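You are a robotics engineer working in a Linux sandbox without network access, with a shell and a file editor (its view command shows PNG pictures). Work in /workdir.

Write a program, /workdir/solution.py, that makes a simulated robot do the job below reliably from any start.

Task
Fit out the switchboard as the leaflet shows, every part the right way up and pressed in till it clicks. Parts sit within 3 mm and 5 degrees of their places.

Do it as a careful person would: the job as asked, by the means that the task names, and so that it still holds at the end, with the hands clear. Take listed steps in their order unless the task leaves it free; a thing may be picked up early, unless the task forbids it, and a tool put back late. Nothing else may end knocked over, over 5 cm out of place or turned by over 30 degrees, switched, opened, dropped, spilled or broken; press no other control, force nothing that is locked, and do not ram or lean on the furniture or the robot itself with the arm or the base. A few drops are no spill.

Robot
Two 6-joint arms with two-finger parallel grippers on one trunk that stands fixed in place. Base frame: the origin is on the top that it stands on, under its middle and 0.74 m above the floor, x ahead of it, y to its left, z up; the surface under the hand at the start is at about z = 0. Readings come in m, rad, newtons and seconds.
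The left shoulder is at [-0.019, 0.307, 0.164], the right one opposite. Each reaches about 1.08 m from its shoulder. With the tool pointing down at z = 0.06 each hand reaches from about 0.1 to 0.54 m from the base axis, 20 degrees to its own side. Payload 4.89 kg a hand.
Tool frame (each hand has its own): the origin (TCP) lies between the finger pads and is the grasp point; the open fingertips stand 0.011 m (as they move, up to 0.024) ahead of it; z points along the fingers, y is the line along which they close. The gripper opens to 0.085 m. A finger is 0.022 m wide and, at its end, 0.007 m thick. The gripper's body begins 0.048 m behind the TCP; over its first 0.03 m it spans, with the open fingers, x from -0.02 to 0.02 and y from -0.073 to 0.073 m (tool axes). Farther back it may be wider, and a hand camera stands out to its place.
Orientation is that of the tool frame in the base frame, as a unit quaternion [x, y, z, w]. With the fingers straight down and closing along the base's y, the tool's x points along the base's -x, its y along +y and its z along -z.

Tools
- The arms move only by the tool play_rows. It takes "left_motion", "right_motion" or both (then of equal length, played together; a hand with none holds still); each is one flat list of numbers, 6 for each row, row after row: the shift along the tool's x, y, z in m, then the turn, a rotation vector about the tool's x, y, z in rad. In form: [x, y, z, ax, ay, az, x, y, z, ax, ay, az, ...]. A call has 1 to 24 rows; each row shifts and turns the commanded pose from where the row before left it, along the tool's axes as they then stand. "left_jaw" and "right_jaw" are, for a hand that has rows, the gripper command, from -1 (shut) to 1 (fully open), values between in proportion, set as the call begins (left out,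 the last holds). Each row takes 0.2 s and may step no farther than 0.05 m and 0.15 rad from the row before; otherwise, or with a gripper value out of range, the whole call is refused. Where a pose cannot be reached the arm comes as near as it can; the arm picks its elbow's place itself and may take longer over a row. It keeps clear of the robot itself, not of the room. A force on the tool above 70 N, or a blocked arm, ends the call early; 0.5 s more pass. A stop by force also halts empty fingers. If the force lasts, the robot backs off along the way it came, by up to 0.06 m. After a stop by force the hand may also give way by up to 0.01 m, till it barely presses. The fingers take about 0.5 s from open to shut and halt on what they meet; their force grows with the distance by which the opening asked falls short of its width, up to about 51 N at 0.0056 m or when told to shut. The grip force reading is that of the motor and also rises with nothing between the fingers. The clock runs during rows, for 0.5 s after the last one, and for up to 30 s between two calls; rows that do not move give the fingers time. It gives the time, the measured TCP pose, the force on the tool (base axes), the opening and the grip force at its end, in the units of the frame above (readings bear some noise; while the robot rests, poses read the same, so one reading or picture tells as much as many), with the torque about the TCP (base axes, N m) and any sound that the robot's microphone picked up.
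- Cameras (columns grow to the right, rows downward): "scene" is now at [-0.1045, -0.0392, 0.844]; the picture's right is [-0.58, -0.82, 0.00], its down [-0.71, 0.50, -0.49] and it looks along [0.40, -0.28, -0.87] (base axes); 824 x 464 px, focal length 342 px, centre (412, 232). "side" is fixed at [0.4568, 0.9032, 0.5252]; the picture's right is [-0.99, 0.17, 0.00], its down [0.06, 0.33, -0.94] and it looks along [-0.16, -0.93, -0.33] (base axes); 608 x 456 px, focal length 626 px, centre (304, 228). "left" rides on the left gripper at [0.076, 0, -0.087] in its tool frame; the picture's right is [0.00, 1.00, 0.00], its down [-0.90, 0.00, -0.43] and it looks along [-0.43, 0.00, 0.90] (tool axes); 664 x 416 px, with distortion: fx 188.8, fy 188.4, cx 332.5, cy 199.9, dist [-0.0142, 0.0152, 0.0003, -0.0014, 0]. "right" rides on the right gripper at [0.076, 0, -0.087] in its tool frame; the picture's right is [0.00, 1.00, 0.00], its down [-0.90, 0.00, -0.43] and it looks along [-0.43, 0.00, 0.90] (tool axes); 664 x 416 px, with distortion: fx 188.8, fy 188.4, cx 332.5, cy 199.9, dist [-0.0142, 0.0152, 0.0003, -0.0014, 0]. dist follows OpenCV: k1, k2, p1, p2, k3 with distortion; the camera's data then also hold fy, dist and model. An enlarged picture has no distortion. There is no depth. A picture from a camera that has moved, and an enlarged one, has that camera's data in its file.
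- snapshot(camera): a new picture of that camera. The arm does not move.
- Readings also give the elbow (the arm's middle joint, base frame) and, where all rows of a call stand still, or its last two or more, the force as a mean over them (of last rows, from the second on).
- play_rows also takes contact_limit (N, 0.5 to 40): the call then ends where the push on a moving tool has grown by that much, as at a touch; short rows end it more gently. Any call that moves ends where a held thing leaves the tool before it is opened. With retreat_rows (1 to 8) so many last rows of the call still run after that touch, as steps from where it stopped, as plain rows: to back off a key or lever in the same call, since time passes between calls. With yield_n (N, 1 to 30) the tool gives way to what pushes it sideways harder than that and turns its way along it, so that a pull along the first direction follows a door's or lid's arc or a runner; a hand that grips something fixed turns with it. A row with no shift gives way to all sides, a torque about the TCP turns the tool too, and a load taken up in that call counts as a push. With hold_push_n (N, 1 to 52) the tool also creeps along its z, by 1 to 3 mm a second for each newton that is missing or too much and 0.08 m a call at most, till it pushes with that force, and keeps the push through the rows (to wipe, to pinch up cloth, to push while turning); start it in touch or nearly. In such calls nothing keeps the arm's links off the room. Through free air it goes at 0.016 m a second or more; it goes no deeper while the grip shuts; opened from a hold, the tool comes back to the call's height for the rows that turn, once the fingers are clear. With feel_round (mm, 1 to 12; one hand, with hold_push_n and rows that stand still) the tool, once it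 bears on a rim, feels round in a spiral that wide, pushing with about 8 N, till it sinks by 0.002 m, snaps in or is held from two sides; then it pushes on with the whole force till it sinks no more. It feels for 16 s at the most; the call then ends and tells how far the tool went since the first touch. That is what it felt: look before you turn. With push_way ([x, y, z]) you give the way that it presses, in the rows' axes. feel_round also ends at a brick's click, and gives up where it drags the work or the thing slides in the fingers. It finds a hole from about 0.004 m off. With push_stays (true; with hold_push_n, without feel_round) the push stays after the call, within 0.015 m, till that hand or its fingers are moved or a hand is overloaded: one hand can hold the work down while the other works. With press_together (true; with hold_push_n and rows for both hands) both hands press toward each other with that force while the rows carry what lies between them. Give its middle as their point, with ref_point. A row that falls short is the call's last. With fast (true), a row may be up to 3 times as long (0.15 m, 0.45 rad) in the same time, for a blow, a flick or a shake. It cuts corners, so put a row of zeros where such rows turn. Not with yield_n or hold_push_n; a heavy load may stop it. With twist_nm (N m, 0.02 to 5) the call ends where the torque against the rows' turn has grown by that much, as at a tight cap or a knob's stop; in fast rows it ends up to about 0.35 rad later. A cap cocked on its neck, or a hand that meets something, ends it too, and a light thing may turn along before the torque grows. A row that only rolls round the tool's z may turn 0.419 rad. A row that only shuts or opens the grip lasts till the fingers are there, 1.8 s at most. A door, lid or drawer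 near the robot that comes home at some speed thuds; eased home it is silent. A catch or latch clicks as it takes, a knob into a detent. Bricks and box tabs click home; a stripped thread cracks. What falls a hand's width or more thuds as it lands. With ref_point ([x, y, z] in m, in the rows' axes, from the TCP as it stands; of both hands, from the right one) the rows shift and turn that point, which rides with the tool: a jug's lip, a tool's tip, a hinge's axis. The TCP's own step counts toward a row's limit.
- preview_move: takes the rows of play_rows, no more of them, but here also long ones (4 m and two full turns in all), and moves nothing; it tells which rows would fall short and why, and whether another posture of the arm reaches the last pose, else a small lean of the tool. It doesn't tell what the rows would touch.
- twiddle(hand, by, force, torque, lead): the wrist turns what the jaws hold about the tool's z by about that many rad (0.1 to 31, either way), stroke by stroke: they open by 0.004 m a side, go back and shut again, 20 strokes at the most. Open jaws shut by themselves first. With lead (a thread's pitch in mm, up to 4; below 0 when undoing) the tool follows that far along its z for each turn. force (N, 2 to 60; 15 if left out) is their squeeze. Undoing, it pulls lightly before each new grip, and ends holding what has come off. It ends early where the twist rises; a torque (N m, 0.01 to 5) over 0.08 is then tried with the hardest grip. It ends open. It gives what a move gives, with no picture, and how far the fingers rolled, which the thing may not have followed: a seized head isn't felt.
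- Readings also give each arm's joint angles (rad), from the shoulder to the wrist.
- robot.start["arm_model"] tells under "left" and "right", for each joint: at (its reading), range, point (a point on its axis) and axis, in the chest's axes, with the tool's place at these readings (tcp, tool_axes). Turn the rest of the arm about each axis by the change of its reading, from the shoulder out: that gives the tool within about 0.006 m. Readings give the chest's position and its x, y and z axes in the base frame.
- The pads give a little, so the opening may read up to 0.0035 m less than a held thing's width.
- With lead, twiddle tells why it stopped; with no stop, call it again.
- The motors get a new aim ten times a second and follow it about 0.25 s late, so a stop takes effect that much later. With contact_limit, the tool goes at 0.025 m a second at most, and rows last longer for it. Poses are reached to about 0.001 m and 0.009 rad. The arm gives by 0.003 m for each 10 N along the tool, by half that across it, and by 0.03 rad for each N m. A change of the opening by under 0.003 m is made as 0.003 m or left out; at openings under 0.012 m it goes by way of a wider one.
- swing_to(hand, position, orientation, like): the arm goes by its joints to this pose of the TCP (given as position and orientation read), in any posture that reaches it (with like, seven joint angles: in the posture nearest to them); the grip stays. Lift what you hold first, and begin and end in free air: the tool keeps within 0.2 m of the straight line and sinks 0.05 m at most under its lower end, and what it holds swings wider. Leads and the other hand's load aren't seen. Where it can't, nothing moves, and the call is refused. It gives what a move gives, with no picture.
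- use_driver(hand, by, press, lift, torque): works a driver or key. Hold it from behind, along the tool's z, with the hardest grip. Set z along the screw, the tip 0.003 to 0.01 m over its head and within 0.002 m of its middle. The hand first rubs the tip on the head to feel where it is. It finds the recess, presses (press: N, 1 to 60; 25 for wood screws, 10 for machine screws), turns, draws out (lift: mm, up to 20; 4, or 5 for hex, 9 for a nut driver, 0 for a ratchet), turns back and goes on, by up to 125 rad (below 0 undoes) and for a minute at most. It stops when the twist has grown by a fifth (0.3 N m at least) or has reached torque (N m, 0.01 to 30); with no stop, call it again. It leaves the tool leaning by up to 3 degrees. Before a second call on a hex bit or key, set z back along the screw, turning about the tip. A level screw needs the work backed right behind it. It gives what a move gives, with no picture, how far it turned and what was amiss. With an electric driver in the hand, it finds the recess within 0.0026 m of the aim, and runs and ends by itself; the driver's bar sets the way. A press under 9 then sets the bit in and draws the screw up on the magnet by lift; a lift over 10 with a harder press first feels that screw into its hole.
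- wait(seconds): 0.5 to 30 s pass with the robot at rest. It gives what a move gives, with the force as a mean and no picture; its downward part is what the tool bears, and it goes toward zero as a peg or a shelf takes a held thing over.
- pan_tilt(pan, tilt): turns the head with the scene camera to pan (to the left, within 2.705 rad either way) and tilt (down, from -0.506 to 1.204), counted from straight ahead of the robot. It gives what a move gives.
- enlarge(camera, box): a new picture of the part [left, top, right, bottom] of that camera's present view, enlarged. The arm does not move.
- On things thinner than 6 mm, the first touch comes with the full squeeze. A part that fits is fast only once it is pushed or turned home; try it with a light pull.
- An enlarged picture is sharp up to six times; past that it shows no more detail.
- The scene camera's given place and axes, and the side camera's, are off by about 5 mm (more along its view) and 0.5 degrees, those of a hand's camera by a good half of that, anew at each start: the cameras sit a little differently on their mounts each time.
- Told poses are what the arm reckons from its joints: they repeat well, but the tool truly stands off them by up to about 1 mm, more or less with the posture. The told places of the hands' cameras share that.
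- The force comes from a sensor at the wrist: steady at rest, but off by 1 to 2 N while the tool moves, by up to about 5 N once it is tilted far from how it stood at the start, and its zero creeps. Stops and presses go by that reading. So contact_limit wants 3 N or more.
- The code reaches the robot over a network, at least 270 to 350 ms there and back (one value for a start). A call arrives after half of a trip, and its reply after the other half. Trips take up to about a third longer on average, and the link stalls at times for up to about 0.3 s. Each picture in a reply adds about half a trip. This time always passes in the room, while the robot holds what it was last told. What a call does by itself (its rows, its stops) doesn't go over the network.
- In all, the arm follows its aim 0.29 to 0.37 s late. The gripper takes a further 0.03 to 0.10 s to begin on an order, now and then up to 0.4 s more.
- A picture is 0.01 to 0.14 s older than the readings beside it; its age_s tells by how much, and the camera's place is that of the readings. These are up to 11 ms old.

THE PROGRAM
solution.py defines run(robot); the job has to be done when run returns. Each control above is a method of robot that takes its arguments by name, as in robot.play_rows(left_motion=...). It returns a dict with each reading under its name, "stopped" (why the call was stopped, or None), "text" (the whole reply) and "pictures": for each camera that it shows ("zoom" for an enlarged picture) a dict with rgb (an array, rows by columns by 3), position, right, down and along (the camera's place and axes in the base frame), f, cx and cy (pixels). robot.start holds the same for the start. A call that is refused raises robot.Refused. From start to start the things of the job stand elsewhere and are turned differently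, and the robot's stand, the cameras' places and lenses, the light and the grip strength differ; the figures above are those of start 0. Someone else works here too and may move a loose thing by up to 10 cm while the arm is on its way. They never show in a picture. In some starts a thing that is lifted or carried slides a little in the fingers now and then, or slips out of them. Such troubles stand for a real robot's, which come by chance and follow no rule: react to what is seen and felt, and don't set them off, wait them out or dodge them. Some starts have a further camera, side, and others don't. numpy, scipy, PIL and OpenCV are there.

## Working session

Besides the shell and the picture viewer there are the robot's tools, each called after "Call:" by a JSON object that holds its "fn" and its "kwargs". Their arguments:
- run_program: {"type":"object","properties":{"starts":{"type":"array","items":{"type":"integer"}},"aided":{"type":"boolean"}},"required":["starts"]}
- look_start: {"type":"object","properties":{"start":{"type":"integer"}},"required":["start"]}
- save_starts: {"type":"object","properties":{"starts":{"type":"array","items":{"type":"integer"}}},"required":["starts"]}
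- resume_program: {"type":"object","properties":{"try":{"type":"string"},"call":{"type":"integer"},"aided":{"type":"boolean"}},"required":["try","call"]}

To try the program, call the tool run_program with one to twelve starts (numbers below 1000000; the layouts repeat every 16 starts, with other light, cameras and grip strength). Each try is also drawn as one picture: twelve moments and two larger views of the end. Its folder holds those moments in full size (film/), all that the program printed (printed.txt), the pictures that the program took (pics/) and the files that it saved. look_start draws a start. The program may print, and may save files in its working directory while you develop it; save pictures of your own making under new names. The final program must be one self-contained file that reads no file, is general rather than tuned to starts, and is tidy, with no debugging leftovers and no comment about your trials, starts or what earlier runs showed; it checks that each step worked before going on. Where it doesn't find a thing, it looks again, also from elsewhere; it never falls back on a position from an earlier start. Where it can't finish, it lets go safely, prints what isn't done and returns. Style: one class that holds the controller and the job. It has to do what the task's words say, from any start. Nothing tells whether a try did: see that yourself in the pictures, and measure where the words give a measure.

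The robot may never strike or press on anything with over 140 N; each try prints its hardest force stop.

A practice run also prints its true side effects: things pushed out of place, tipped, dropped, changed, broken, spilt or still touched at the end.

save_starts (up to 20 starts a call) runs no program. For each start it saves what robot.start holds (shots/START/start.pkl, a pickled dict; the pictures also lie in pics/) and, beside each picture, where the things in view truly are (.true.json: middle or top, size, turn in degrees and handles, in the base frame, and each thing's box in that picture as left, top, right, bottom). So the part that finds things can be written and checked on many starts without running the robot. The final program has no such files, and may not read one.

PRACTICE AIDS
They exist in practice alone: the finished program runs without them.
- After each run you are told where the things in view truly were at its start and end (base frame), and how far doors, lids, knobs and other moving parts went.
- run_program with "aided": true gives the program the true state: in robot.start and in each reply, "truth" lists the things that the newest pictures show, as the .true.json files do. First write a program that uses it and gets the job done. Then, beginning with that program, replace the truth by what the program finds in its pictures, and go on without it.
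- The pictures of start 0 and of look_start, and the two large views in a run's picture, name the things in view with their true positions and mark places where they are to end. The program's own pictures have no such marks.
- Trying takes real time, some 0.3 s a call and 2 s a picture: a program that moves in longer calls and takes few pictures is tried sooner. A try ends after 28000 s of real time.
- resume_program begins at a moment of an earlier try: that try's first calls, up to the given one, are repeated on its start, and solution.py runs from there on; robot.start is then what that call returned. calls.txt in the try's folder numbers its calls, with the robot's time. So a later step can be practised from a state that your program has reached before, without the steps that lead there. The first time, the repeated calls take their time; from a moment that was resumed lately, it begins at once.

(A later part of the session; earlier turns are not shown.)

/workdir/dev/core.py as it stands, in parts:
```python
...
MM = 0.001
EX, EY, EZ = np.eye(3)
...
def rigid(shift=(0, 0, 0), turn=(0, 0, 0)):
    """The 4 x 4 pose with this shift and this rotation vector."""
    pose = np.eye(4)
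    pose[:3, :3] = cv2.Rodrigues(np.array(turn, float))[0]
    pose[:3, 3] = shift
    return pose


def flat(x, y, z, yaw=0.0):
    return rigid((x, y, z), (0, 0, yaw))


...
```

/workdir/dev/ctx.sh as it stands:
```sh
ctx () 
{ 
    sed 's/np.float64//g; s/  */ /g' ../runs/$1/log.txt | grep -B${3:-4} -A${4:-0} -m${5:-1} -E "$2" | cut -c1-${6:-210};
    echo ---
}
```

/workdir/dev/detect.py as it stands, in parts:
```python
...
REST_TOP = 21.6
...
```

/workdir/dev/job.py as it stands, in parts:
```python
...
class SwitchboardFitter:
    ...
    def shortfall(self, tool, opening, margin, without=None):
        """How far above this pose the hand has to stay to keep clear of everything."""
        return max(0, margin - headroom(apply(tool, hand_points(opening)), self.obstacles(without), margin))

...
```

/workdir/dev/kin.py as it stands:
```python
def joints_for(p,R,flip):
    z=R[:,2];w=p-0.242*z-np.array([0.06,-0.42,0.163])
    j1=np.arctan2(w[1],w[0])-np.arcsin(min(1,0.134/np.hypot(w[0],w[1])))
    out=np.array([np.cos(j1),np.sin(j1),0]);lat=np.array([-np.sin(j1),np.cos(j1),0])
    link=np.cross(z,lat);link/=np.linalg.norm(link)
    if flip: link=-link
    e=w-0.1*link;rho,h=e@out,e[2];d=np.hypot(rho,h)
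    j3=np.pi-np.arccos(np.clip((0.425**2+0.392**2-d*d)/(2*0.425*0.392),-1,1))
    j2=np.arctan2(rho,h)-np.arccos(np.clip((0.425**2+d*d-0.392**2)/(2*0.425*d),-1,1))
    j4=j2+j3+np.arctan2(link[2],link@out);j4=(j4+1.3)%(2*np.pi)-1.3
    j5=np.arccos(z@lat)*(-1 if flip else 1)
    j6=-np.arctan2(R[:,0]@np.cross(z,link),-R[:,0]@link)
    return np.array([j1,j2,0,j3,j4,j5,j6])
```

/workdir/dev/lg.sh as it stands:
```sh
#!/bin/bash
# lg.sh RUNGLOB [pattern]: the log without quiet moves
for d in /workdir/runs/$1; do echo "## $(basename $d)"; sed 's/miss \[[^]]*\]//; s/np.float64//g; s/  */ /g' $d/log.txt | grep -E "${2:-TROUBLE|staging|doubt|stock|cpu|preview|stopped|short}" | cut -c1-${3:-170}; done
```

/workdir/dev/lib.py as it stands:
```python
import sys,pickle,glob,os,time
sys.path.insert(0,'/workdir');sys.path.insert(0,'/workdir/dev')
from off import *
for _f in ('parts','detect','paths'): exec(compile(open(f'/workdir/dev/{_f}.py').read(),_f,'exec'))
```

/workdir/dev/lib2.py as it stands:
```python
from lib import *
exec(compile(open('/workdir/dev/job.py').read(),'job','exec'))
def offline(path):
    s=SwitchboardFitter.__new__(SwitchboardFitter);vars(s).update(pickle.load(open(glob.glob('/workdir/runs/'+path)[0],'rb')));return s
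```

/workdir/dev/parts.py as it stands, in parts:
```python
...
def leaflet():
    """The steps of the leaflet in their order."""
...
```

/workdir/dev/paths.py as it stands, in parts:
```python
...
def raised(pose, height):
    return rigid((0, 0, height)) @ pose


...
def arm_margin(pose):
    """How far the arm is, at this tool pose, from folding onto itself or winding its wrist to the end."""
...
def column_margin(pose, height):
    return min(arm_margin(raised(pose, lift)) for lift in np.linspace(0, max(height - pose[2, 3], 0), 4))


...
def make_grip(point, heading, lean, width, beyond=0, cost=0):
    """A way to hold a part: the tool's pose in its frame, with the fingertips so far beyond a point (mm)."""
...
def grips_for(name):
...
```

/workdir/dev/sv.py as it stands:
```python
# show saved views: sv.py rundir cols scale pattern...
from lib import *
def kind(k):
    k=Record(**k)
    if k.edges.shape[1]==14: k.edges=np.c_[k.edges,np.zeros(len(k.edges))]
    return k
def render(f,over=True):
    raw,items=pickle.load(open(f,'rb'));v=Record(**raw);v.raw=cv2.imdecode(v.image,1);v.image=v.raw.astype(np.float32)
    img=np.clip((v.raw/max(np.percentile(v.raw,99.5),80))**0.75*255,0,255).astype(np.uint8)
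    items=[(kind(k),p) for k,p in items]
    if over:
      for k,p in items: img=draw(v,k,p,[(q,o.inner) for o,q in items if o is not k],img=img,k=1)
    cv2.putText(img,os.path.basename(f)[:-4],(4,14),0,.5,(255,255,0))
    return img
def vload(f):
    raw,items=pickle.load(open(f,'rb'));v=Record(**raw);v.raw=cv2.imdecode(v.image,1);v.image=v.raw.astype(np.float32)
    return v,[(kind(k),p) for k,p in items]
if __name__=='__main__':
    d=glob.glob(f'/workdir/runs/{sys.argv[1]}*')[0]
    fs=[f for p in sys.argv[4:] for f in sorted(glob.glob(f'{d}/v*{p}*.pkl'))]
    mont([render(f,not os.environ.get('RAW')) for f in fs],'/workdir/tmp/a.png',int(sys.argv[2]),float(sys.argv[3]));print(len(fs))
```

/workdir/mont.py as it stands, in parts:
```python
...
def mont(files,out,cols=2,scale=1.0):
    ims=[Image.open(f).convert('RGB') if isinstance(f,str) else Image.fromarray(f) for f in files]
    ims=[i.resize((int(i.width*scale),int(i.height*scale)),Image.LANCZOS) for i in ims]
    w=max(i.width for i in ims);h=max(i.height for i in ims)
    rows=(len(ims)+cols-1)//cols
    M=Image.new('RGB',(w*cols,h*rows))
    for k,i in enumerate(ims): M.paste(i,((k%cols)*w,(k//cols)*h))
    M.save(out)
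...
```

View /workdir/tmp/a.png

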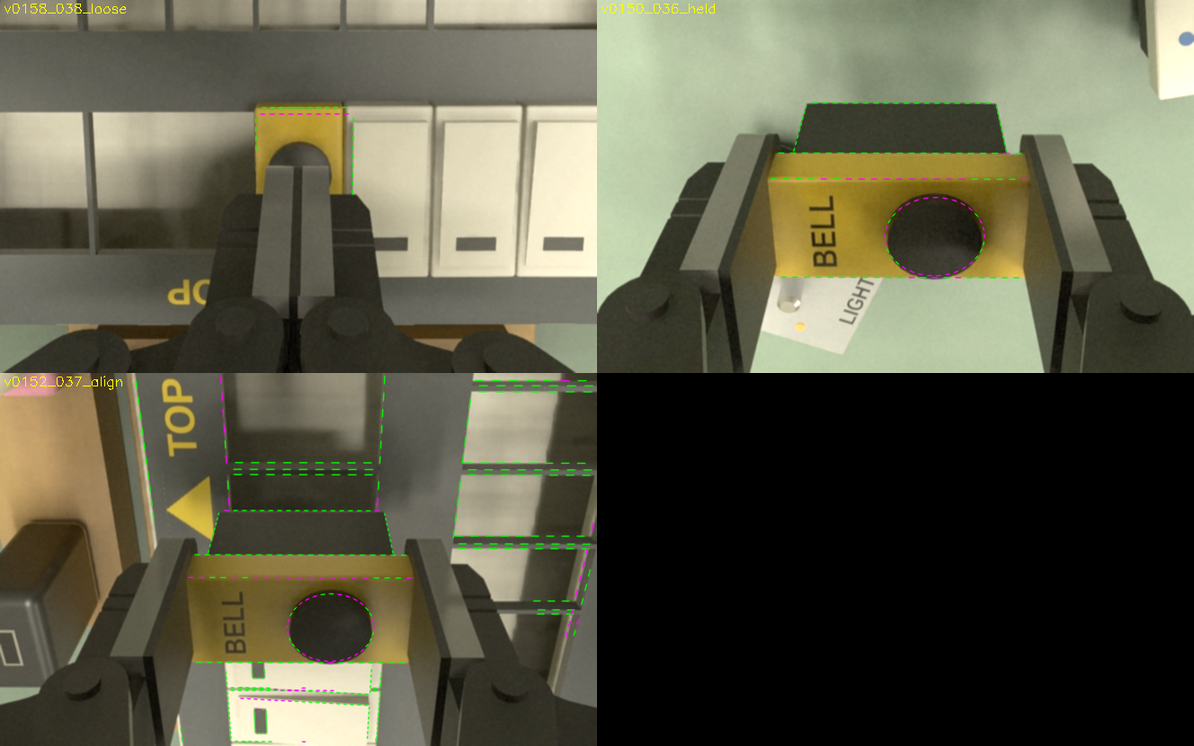

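```bash
cd /workdir/dev; . ./ctx.sh; cat > q6.py <<'EOF'
from lib2 import *
exec(open('kin.py').read())
box=flat(0.273,-0.4,0,-np.pi/2);st=leaflet()[1];goal=box@rigid(st.shift)
g=make_grip((3.115,0,26),180,40,45,8)
for h in (0.009,0.02,0.037,0.05,0.07):
    T=raised(goal,h)@g.pose;q=joints_for(T[:3,3],T[:3,:3],False)
    o=np.array([np.cos(q[0]),np.sin(q[0]),0]);l=np.cross(EZ,o);E=np.array([.06,-.42,.163])+.425*(np.sin(q[1])*o+np.cos(q[1])*EZ)
    print(h,T[:3,3]*1e3,round(arm_margin(T)*1e3),q,E*1e3,(E+.134*l)*1e3)
EOF
python3 q6.py; grep -h preview ../runs/028_start29/log.txt | cut -c1-200 | head -5; grep -h preview ../runs/028*/log.txt | sed 's/.*preview//' | sed 's/[0-9.]\+/#/g; s/row #\(, #\)*/row/g' | sort | uniq -c | sort -rn | head -8 | cut -c1-220
ctx 028_start31 'power switch$' 0 14 1 240 | grep -v TEXT;  ctx 028_start35 'stopped on its way' 7 9 1 240 | grep -v TEXT
```

```text
0.009 [ 303.   -322.51   81.57] 1 [-0.8  -0.49  0.    2.65  1.62  1.11  0.64] [ -78.83 -276.87  538.32] [  17.36 -183.58  538.32]
0.02 [ 303.   -322.51   92.57] 1 [-0.8  -0.52  0.    2.63  1.57  1.11  0.64] [ -86.4  -269.07  532.34] [   9.79 -175.77  532.34]
0.037 [ 303.   -322.51  109.57] 2 [-0.8  -0.56  0.    2.6   1.5   1.11  0.64] [ -96.21 -258.96  523.96] [  -0.02 -165.66  523.96]
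0.05 [ 303.   -322.51  122.57] 5 [-0.8  -0.58  0.    2.57  1.45  1.11  0.64] [-102.38 -252.6   518.3 ] [  -6.19 -159.3   518.3 ]
0.07 [ 303.   -322.51  142.57] 10 [-0.8  -0.61  0.    2.52  1.37  1.11  0.64] [-109.99 -244.75  510.88] [ -13.8  -151.46  510.88]
[71 143] preview 0.02 14 right hand would fall short: row 1 (row 1: the arm would meet the robot's body; short by 0.039 m and 0.0 rad; another posture of the arm reaches the last pose)
[72 143] preview 0.04 14 right hand would fall short: row 1 (row 1: the arm would meet the robot's body; short by 0.039 m and 0.0 rad; another posture of the arm reaches the last pose)
[73 143] preview 0.07 15 right hand would fall short: row 1 (row 1: the arm would meet the robot's body; short by 0.039 m and 0.0 rad; another posture of the arm reaches the last pose)
[75 146] preview 0.02 14 right hand would fall short: row 1 (row 1: the arm would meet the robot's body; short by 0.038 m and 0.0 rad; another posture of the arm reaches the last pose)
[76 146] preview 0.04 14 right hand would fall short: row 1 (row 1: the arm would meet the robot's body; short by 0.038 m and 0.0 rad; another posture of the arm reaches the last pose)
     72  # # right hand would fall short: row (row: the arm would meet the robot's body; short by # m and # rad; another posture of the arm reaches the last pose)
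[236 422] == 8 power switch
[237 422] grip (180, -8, (3.115), (0.0))
[238 426] play 12 {'right_jaw': 0.2705882352941176} miss [-0.39 0.84 -1.34 5.39 0.49 0.5 ] F [0.1, 1.3, 0.7] open 0.0541 
[239 426] pick power switch [ 0.11 0.06 -0.03 0. -0. 1.05] 0.97 [1.43 0.53]
[240 430] play 2 {'contact_limit': 8} miss [ 0.31 -0.04 -0.06 6.68 2.17 0.23] F [0.6, 0.7, 1.1] open 0.0541 
[241 432] play 1 {'right_jaw': -1.0} miss [ 0.27 -0.04 -0.36 7.02 -0.63 0.2 ] F [-0.2, 1.1, 1.4] open 0.0449 
[242 433] play 2 {} miss [ 0.57 -0.19 0.11 6.68 2.17 0.23] F [-0.1, 0.3, -0.1] open 0.0163 stopped in row 2 (right hand): the held thing left the tool; the commanded pose is now the measured one
[242 433] TROUBLE the hand was stopped
[242 433] == 8 power switch
[243 434] play 1 {} miss [ 0. 0. 0. 0.34 -2.8 -0.01] F [-0.3, 0.6, 0.3] open 0.0 
[244 436] play 1 {'right_jaw': -0.5294117647058824} miss [ 0. 0. 0. 0.34 -2.8 -0.01] F [-0.1, 0.6, 0.4] open 0.0201 
[245 437] play 1 {} miss [ 0.19 0.05 -0.04 0.34 -2.8 -0.01] F [-0.2, 0.2, 0.3] open 0.0201 
[246 441] play 16 {'right_jaw': -1.0} miss [ 0.03 -0. 0.89 1.53 1.71 2.84] F [0.5, -0.6, 0.2] open 0.0 
[247 441] anchor [-0.31 0.03 -0.18] [-0.3 -0.18 -0.91] 0.94 120
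---
[95 186] pick rocker switch [ 0.03 0.48 0.5 0. -0. -11.94] 0.93 [1.42 0.51]
[96 190] play 2 {'contact_limit': 8} miss [ 0.36 0.42 -0.22 1.16 1.63 -4.49] F [-1.0, 0.0, 0.2] open 0.0549 
[97 192] play 1 {'right_jaw': -1.0} miss [ 0.32 0.51 -0.42 -0.47 2.79 -1.7 ] F [-0.2, -0.5, -0.2] open 0.045 
[98 193] play 2 {} miss [-0.11 -0.06 -0.42 -0.47 2.79 -1.7 ] F [-0.2, -0.3, -0.8] open 0.045 
[99 193] held [ 0.56 0.26 -0.2 2.98 -5.82 -2.44] 0.94 151
[100 196] play 13 {} miss [-279.01 -79.92 -10.12 -3.99 -1.77 -134.08] F [-0.4, -0.1, -0.3] open 0.0 stopped in row 5 (right hand): the held thing left the tool; the commanded pose is now the measured one
[100 196] TROUBLE the hand was stopped on its way
[100 196] == 3 rocker switch
[101 197] play 1 {} miss [-0.07 -0.21 -0. 0. 0. 0. ] F [-0.5, -0.3, -0.6] open 0.0 
[102 198] play 1 {'right_jaw': -0.5294117647058824} miss [-0.07 -0.21 -0. 0. 0. 0. ] F [-0.6, -0.3, -0.6] open 0.0201 
[103 199] play 1 {} miss [-0.07 -0.21 -0. 0. 0. 0. ] F [-0.7, 0.0, -0.4] open 0.0201 
[104 203] play 11 {'right_jaw': -1.0} miss [ 0.4 -0.4 0.28 2.83 -2.25 -3.69] F [0.1, -0.4, -0.1] open 0.0 
[105 203] anchor [ 0.26 -0.05 -0.12] [-0.02 0.42 0.02] 0.87 301
[105 203] loose [-0.27 0.37 14.73 9.11 -4.02 -4.17] [0.33 0.43 0.7 0.58 0.7 0.7 0.69 0.68] 0.7
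[106 204] play 1 {} miss [-0.46 -0.54 -0.23 -1.13 -0.27 -4.24] F [0.0, 0.0, 0.1] open 0.0 
[107 206] play 4 {} miss [-0.34 -0.54 -1.02 -1.14 -2.25 -4.24] F [0.2, 0.4, 0.2] open 0.0 
---
```

```bash
cd /workdir/dev; . ./ctx.sh; ctx 028_start27 'night light: it no|TROUBLE it no longer' 4 0 1 200; ctx 028_start17 '== 19 night' 0 5 1 200; ls ../runs/028_start27 | grep -E 'pick|sweep' | tail -16 | tr '\n' ' '; python3 - <<'EOF'
from sv import *
fs=[sorted(glob.glob(f'/workdir/runs/028_start{s}/v*pick*'))[-1] for s in (27,17)]
fs+=[sorted(glob.glob(f'/workdir/runs/028_start{s}/v*sweep*'))[-k] for s,k in ((27,3),(17,3))]
mont([render(f) for f in fs],'/workdir/tmp/a.png',2,0.85)
EOF
```

```text
[586 1032] play 2 {} miss [ 0.29 0.4 0.9 -4.42 2.76 -2.15] F [0.1, 0.2, -1.3] open 0.0455 
[587 1032] grip (0, 16, (0.0), (0.0))
[588 1037] play 16 {'right_jaw': 0.0117647058823529} miss [-1.01 -0.77 0.34 -2.52 1.54 -3.5 ] F [-0.1, -0.4, 0.3] open 0.0422 
[589 1037] pick night light [-5.84 0.02 2.02 0. -0. 54.43] 0.14470060920881989 [0.14]
[589 1037] TROUBLE it no longer lies where it was seen
---
[526 967] == 19 night light
[526 967] staging
[526 967] grip (270, 0, (0.0), (0.0), 0, 0)
[527 970] play 7 {'right_jaw': 0.0588235294117645} miss [ 0.25 -0.13 0.11 0.02 8. -2.34] F [-0.2, -0.2, 0.6] open 0.0451 stops so far: 1, the hardest at 89 N
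[528 970] pick night light [ 1.29 -0.01 0.43 0. -0. 3.15] 0.83 [1.01]
[529 974] play 2 {'contact_limit': 8} miss [-0.16 0.66 0.55 2.01 8. 0.82] F [-0.8, 0.3, 0.6] open 0.0451 stops so far: 1, the hardest at 89 N
---
v0501_101_pick.pkl v0576_120_pick.pkl v0589_123_pick.pkl v0594_124_sweep.pkl v0596_125_sweep.pkl v0598_126_sweep.pkl v0600_127_sweep.pkl v0602_128_sweep.pkl v0604_129_sweep.pkl v0606_130_sweep.pkl v0608_131_sweep.pkl v0610_132_sweep.pkl v0612_133_sweep.pkl v0614_134_sweep.pkl v0616_135_sweep.pkl v0618_136_sweep.pkl 
```

View /workdir/tmp/a.png

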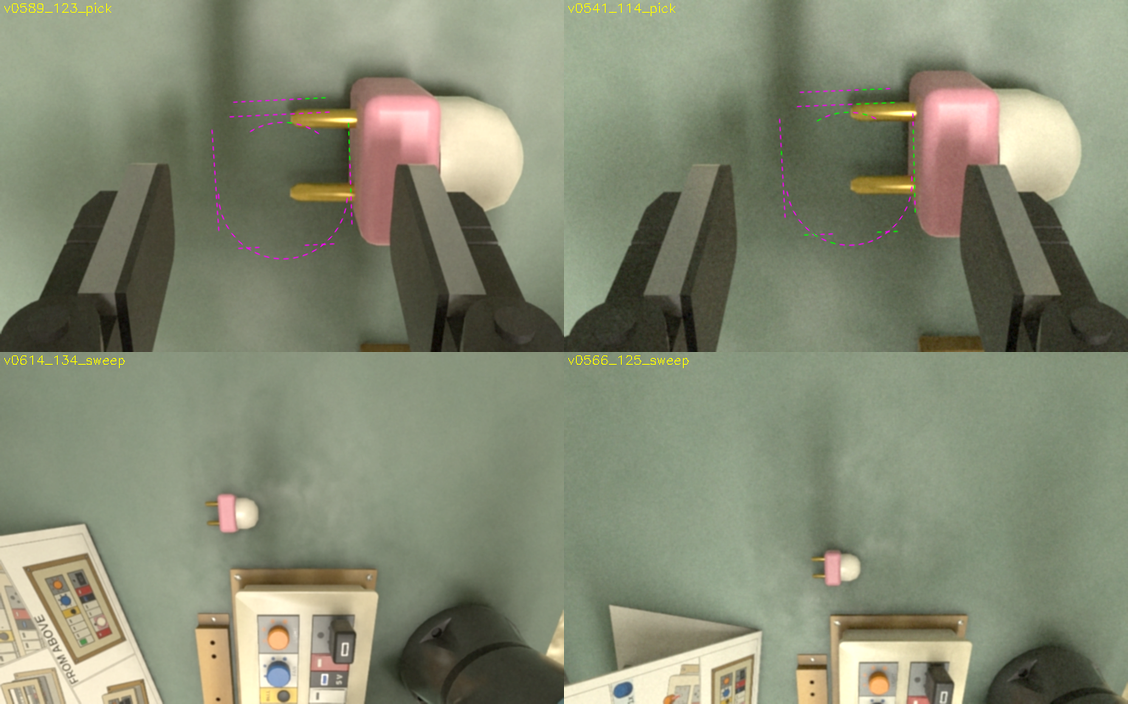

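```bash
cd /workdir/dev; cat > p6.py <<'EOF'
from lib2 import *
s=offline('028_start26/state_05.pkl');s.steps=leaflet();s.things=[];s.placed=None
def grad(T): return np.array([arm_margin(rigid(MM*w)@T)-arm_margin(T) for w in np.eye(3)])/MM
for by in (-0.4,-0.45,-0.5):
  s.box=flat(0.273,by,0,-np.pi/2);print('BOX',by)
  for i,st in enumerate(s.steps):
    s.fitted=s.steps[:i];goal=s.box@rigid(st.shift);o=[]
    for g in grips_for(st.name):
        P=goal@g.pose;gap=s.shortfall(P,g.width+4*MM,.7*MM)
        if gap>0.015: continue
        m=column_margin(raised(P,gap),0.125)
        if st.kind.family=='plug': m=min(m,column_margin((s.box@flat(42*MM*(1 if 'night' in st.name else -1),114*MM,REST_TOP*MM))@g.pose,0.125))
        o.append((round(m*1e3),round(gap*1e3),tuple(int(x) for x in g.label),g.cost))
    good=[x for x in o if x[0]>=12]
    if len(good)<8 or st.kind.family=='plug': print(' ',i,st.name[:8],len(good),[x[:3] for x in sorted(o,reverse=True)[:3]],'cheap',[x[:3] for x in sorted(good,key=lambda x:x[3]+x[1]/5)[:2]])
s.box=flat(0.273,-0.4,0,-np.pi/2);print(grad(raised(s.box@rigid(s.steps[1].shift),0.037)@make_grip((3.115,0,26),180,40,45,8).pose))
EOF
python3 p6.py; grep -H -A1 '== 19' ../runs/028*/log.txt | grep grip | sed 's/np.float64//g'| cut -c9-100
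```

```text
BOX -0.4
  0 grid fra 4 [(60, 0, (90, -8, 0, 25)), (50, 0, (270, 8, 0, 25)), (26, 0, (90, 0, 0, 25))] cheap [(26, 0, (90, 0, 0, 25)), (25, 0, (270, 0, 0, 25))]
  15 cover pl 3 [(22, 11, (180, -8, 22, 0)), (22, 11, (0, 8, 22, 0)), (19, 12, (0, 16, 22, 0))] cheap [(22, 11, (0, 8, 22, 0)), (22, 11, (180, -8, 22, 0))]
  18 phone ad 10 [(85, 0, (270, 56, 0, 0)), (84, 0, (270, 48, 0, 0)), (81, 0, (270, 40, 0, 0))] cheap [(13, 0, (270, 8, 0, 0)), (13, 0, (90, -8, 0, 0))]
  19 night li 16 [(69, 6, (270, 56, 0, 0)), (67, 6, (270, 48, 0, 0)), (67, 4, (0, 56, 0, 0))] cheap [(32, 0, (0, 16, 0, 0)), (18, 1, (270, 16, 0, 0))]
BOX -0.45
  0 grid fra 4 [(59, 0, (270, 8, 0, 25)), (59, 0, (90, -8, 0, 25)), (27, 0, (270, 0, 0, 25))] cheap [(27, 0, (90, 0, 0, 25)), (27, 0, (270, 0, 0, 25))]
  15 cover pl 7 [(19, 11, (180, -8, 22, 0)), (19, 11, (0, 8, 22, 0)), (18, 11, (0, 0, 22, 0))] cheap [(18, 11, (0, 0, 22, 0)), (15, 11, (180, 0, 22, 0))]
  18 phone ad 19 [(100, 0, (270, 56, 0, 0)), (98, 0, (270, 48, 0, 0)), (96, 0, (270, 40, 0, 0))] cheap [(37, 0, (270, 8, 0, 0)), (15, 0, (0, -8, 0, 0))]
  19 night li 14 [(67, 6, (270, 56, 0, 0)), (64, 6, (270, 48, 0, 0)), (59, 5, (270, 40, 0, 0))] cheap [(20, 1, (270, 16, 0, 0)), (20, 1, (90, -16, 0, 0))]
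BOX -0.5
  0 grid fra 4 [(66, 0, (270, 8, 0, 25)), (66, 0, (90, -8, 0, 25)), (34, 0, (270, 0, 0, 25))] cheap [(34, 0, (90, 0, 0, 25)), (34, 0, (270, 0, 0, 25))]
  15 cover pl 7 [(43, 11, (0, -8, 22, 0)), (41, 12, (180, 16, 22, 0)), (39, 11, (0, 0, 22, 0))] cheap [(39, 11, (0, 0, 22, 0)), (26, 11, (180, 0, 22, 0))]
  18 phone ad 28 [(124, 0, (270, 56, 0, 0)), (122, 0, (270, 48, 0, 0)), (121, 0, (270, 40, 0, 0))] cheap [(29, 0, (0, 0, 0, 0)), (45, 0, (90, 0, 0, 0))]
  19 night li 8 [(78, 6, (270, 56, 0, 0)), (74, 6, (270, 48, 0, 0)), (68, 5, (270, 40, 0, 0))] cheap [(24, 1, (270, 16, 0, 0)), (24, 1, (90, -16, 0, 0))]
[1.33 0.04 0.13]
028_start26/log.txt-[509 870] grip (270, 16, (0.0), (0.0))
028_start37/log.txt-[533 894] grip (270, 16, (0.0), (0.0))
```

```bash
cd /workdir/dev; . ./ctx.sh; ctx 028_start37 'TROUBLE the hand was stopped' 6 12 1 220 | grep -v 'TEXT' | sed 's/miss \[[^]]*\]//'; ctx 028_start17 'TROUBLE the hand was stopped' 8 0 1 260 | grep -v TEXT| sed 's/miss \[[^]]*\]//'; ./lg.sh '028*' 'hold_push' 400 | grep -v '##' | sed 's/{[^}]*}//' | cut -c1-330
```

```text
[371 636] anchor [ 0.21 -0.13 0.25] [-0.12 0.04 0.05] 0.85 352
[371 636] loose [ -0.91 -0.5 17.3 32.04 -12. -1.32] [0.93 0.93 0.83 0.8 0.78 0.75 0.94 0.82] 0.94
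[373 641] play 15 {'right_jaw': 0.15294117647058814}  F [-1.9, 2.2, 2.5] open 0.0496 
[374 643] play 1 {'contact_limit': 6}  F [-1.6, 1.4, 2.0] open 0.0496 
[375 645] play 1 {'right_jaw': -1.0}  F [-0.2, 1.9, 6.2] open 0.0 stopped in row 1 (right hand): the held thing left the tool; the commanded pose is now the measured one
[375 645] TROUBLE the hand was stopped
[375 645] == 12 charging port
[376 646] play 1 {}  F [-0.9, 3.6, 5.7] open 0.0 
[377 648] play 1 {'right_jaw': -0.5294117647058824}  F [-1.8, 1.4, 2.6] open 0.02 
[378 649] play 1 {}  F [-1.6, 1.3, 1.0] open 0.02 
[380 653] play 15 {'right_jaw': -1.0}  F [0.6, 1.2, 0.6] open 0.0 
[381 653] anchor [-0.02 -0. -0.13] [-0.14 0.04 -0.07] 0.82 346
[381 653] loose [ -0.89 0.04 16.81 40.85 -10.51 -1.36] [0.74 0.74 0.76 0.74 0.69 0.89 0.85 0.76] 0.89
[382 655] play 1 {}  F [0.9, 0.5, 1.3] open 0.0 
[383 656] play 4 {}  F [0.8, 0.9, 0.6] open 0.0 
[384 658] play 4 {}  F [1.0, 1.2, 0.7] open 0.0 
[385 660] play 4 {}  F [0.9, 1.3, 0.8] open 0.0 
[386 662] play 4 {}  F [1.1, 1.3, 0.9] open 0.0 
---
[254 500] play 14 {'right_jaw': -0.6235294117647059}  F [0.0, 0.6, 1.2] open 0.0156 
[255 500] anchor [0.06 0.1 0. ] [-0.47 0.21 -0.44] 0.8 168
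[255 500] loose [-0.32 2.49 -3.87 3.99 -5.51 1.43] [0.83 0.66 0.6 0.61 0.64 0.65 0.31 0.3 ] 1.14
[256 504] play 14 {'right_jaw': 0.15294117647058814}  F [0.4, 0.1, 0.8] open 0.0496 
[257 506] play 1 {'contact_limit': 6}  F [-0.2, 0.3, 0.1] open 0.0496 stopped in row 1 (right hand): the force on the tool changed by as much as was asked; the commanded pose now lies on the row's line, as far along as th
[258 508] play 1 {'right_jaw': -1.0}  F [1.0, 0.3, 2.5] open 0.0408 stops so far: 1, the hardest at 89 N | stopped in row 1 (right hand): the force on the tool passed its limit at 89 N (the readings are from after the stop);
[258 508] TROUBLE the hand was stopped
---
[493 884] play 2  F [0.3, -0.5, 1.5] open 0.0238 stopped in row 2 (right hand): it sank and bears again, or is held from two sides; the commanded pose is now the measured one
[468 795] play 2  F [0.8, -0.2, 2.1] open 0.0239 stopped in row 2 (right hand): it sank and bears again, or is held from two sides; the commanded pose is now the measured one
[330 603] play 2  F [-2.3, -2.8, 2.2] open 0.0452 
[338 626] play 2  F [-0.8, -0.8, 0.4] open 0.0452 
[346 649] play 2  F [-1.7, -2.2, 3.2] open 0.0452 
[372 698] play 2  F [-0.6, -1.0, 1.1] open 0.0449 stopped in row 2 (right hand): it sank and bears again, or is held from two sides; the commanded pose is now the measured one
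[445 779] play 2  F [0.2, 0.4, 2.3] open 0.0236 stopped in row 2 (right hand): it sank and bears again, or is held from two sides; the commanded pose is now the measured one
[520 905] play 2  F [-0.7, 1.7, 0.1] open 0.034 stopped in row 2 (right hand): it sank and bears again, or is held from two sides; the commanded pose is now the measured one
[65 137] play 2  F [1.0, 1.5, 1.2] open 0.0452 stopped in row 2 (right hand): it sank and bears again, or is held from two sides; the commanded pose is now the measured one
[442 783] play 2  F [0.0, 0.5, 2.1] open 0.0277 stopped in row 2 (right hand): it sank and bears again, or is held from two sides; the commanded pose is now the measured one
[507 857] play 2  F [-0.5, 1.6, 1.6] open 0.0237 heard: snap | stopped in row 2 (right hand): it sank and bears again, or is held from two sides; the commanded pose is now the measured one
```

```bash
cd /workdir/dev
. ./ctx.sh; ctx 028_start27 'caught on the way' 12 0 1 200 | grep -v TEXT; grep -E 'inserted|felt|hold_push' ../runs/028_start27/log.txt | sed -n '13,24p' | sed 's/{[^}]*}//; s/  */ /g' | cut -c1-120; python3 sv.py 028_start27 2 0.8 0327_ 0335_
```

```text
[325 581] anchor [ 0.54 -0.25 -0.16] [ 0.05 -0.52 -0.39] 0.91 203
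[325 581] at [ 5.47 -0.28 32.43 -70.62 -204.25 -26.18]
[326 584] play 3 {} miss [-0.21 -0.18 -0.35 -1.68 0.22 0.78] F [0.0, -0.3, -0.5] open 0.0452 
[327 584] held [ 6.21 -1.87 -4.32 -71.11 -200.36 -26.36] 0.99 85
[327 584] anchor [ 0.03 -0.06 0.29] [ 0.08 -0.58 -0.1 ] 0.93 222
[327 584] at [ 0.14 -0.05 37.37 1.16 -4.4 -4.17]
[328 586] play 1 {} miss [-0.16 -0.34 -0.12 -0.36 1.52 1.26] F [-0.1, -0.4, -0.4] open 0.0452 
[329 590] play 15 {'contact_limit': 6} miss [ 6.86 -0.74 -6.67 -2.37 4.63 -1.21] F [-2.4, -2.7, 2.4] open 0.0452 
[329 590] inserted 17.17 gap 7.58
[330 603] play 2 {'hold_push_n': 12, 'feel_round': 3, 'push_way': [-0.7039406210257841, 0.07095979531944319, 0.7067052493918918]} miss [-0.07 0.01 0.07 0. 0. 0. ] F [-2.3, -2.8, 2.2] open 0.0452 
[330 603] felt 
[330 603] TROUBLE it caught on the way in
---
[329 590] inserted 17.17 gap 7.58
[330 603] play 2 miss [-0.07 0.01 0.07 0. 0. 0. ] F [-2.3, -2.8, 2.2] open 0.0452 
[330 603] felt 
[337 614] inserted 19.49 gap 7.54
[338 626] play 2 miss [-0.47 0.46 0.61 -3.09 0.6 0.25] F [-0.8, -0.8, 0.4] open 0.0452 
[338 626] felt 
[345 636] inserted 17.89 gap 7.5
[346 649] play 2 miss [-0.25 0.65 0.53 1.1 1.52 -3.14] F [-1.7, -2.2, 3.2] open 0.0452 
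[346 649] felt 
[371 687] inserted 19.09 gap 9.45
[372 698] play 2 miss [-9.72 -0.57 6.86 19.97 27.76 31.66] F [-0.6, -1.0, 1.1] open 0.0449 stopped in row 2 (right hand)
[372 698] felt 
2
```

View /workdir/tmp/a.png

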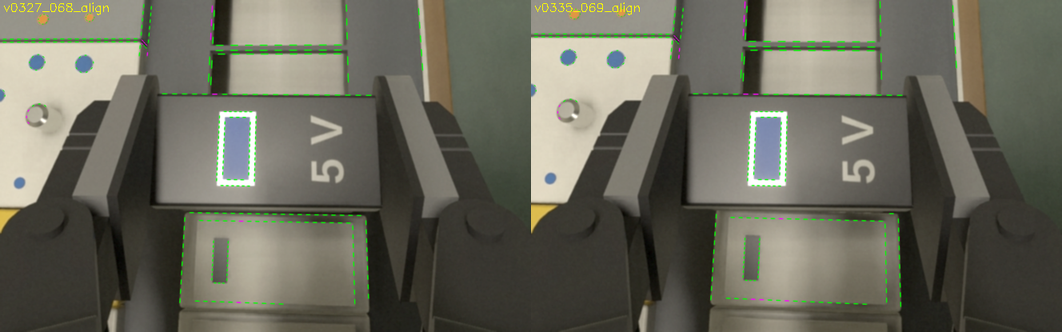

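```bash
cd /workdir; ls; ls dev; wc -l dev/*.py
```

```text
__pycache__
dev
mont.py
pics
runs
shots
solution.py
start0
tmp
an1.py
b1.py
b2.py
b3.py
b4.py
b5.py
b6.py
b7.py
b8.py
build.sh
c1.py
c2.py
core.py
ctx.sh
detect.py
devtools.py
e1.py
e10.py
e2.py
e3.py
e4.py
e5.py
e6.py
e7.py
e8.py
e9.py
full.py
g1.py
job.py
job_026.py
job_old.py
kin.py
lg.sh
lib.py
lib2.py
m1.py
m10.py
m11.py
m2.py
m3.py
m4.py
m5.py
m6.py
m7.py
m8.py
m9.py
main.py
off.py
p1.py
p2.py
p3.py
p4.py
p5.py
p6.py
parts.py
paths.py
paths_026.py
probe1.py
q1.py
q2.py
q3.py
q4.py
q5.py
q6.py
r1.py
r10.py
r11.py
r12.py
r2.py
r3.py
r4.py
r5.py
r6.py
r7.py
r8.py
r9.py
robot0.py
sv.py
t1.py
t2.py
t3.py
xlib.py
    29 dev/an1.py
    10 dev/b1.py
    30 dev/b2.py
    10 dev/b3.py
    16 dev/b4.py
    10 dev/b5.py
    30 dev/b6.py
    12 dev/b7.py
    23 dev/b8.py
    33 dev/c1.py
    12 dev/c2.py
   280 dev/core.py
   197 dev/detect.py
    29 dev/devtools.py
    26 dev/e1.py
    19 dev/e10.py
    23 dev/e2.py
    31 dev/e3.py
    15 dev/e4.py
    15 dev/e5.py
    16 dev/e6.py
    16 dev/e7.py
    33 dev/e8.py
    51 dev/e9.py
     2 dev/full.py
    27 dev/g1.py
   588 dev/job.py
   465 dev/job_026.py
   281 dev/job_old.py
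    13 dev/kin.py
     4 dev/lib.py
     4 dev/lib2.py
    29 dev/m1.py
    11 dev/m10.py
    11 dev/m11.py
    16 dev/m2.py
    11 dev/m3.py
    10 dev/m4.py
    39 dev/m5.py
    33 dev/m6.py
    12 dev/m7.py
    13 dev/m8.py
     6 dev/m9.py
     4 dev/main.py
    82 dev/off.py
    23 dev/p1.py
    29 dev/p2.py
    16 dev/p3.py
    17 dev/p4.py
    24 dev/p5.py
    16 dev/p6.py
   186 dev/parts.py
   266 dev/paths.py
   250 dev/paths_026.py
    28 dev/probe1.py
     6 dev/q1.py
     9 dev/q2.py
    13 dev/q3.py
    15 dev/q4.py
     4 dev/q5.py
     8 dev/q6.py
    35 dev/r1.py
    13 dev/r10.py
    21 dev/r11.py
    21 dev/r12.py
    11 dev/r2.py
    20 dev/r3.py
    18 dev/r4.py
    31 dev/r5.py
    24 dev/r6.py
    12 dev/r7.py
    21 dev/r8.py
    11 dev/r9.py
    30 dev/robot0.py
    21 dev/sv.py
    15 dev/t1.py
    12 dev/t2.py
    10 dev/t3.py
    76 dev/xlib.py
  3939 total
```

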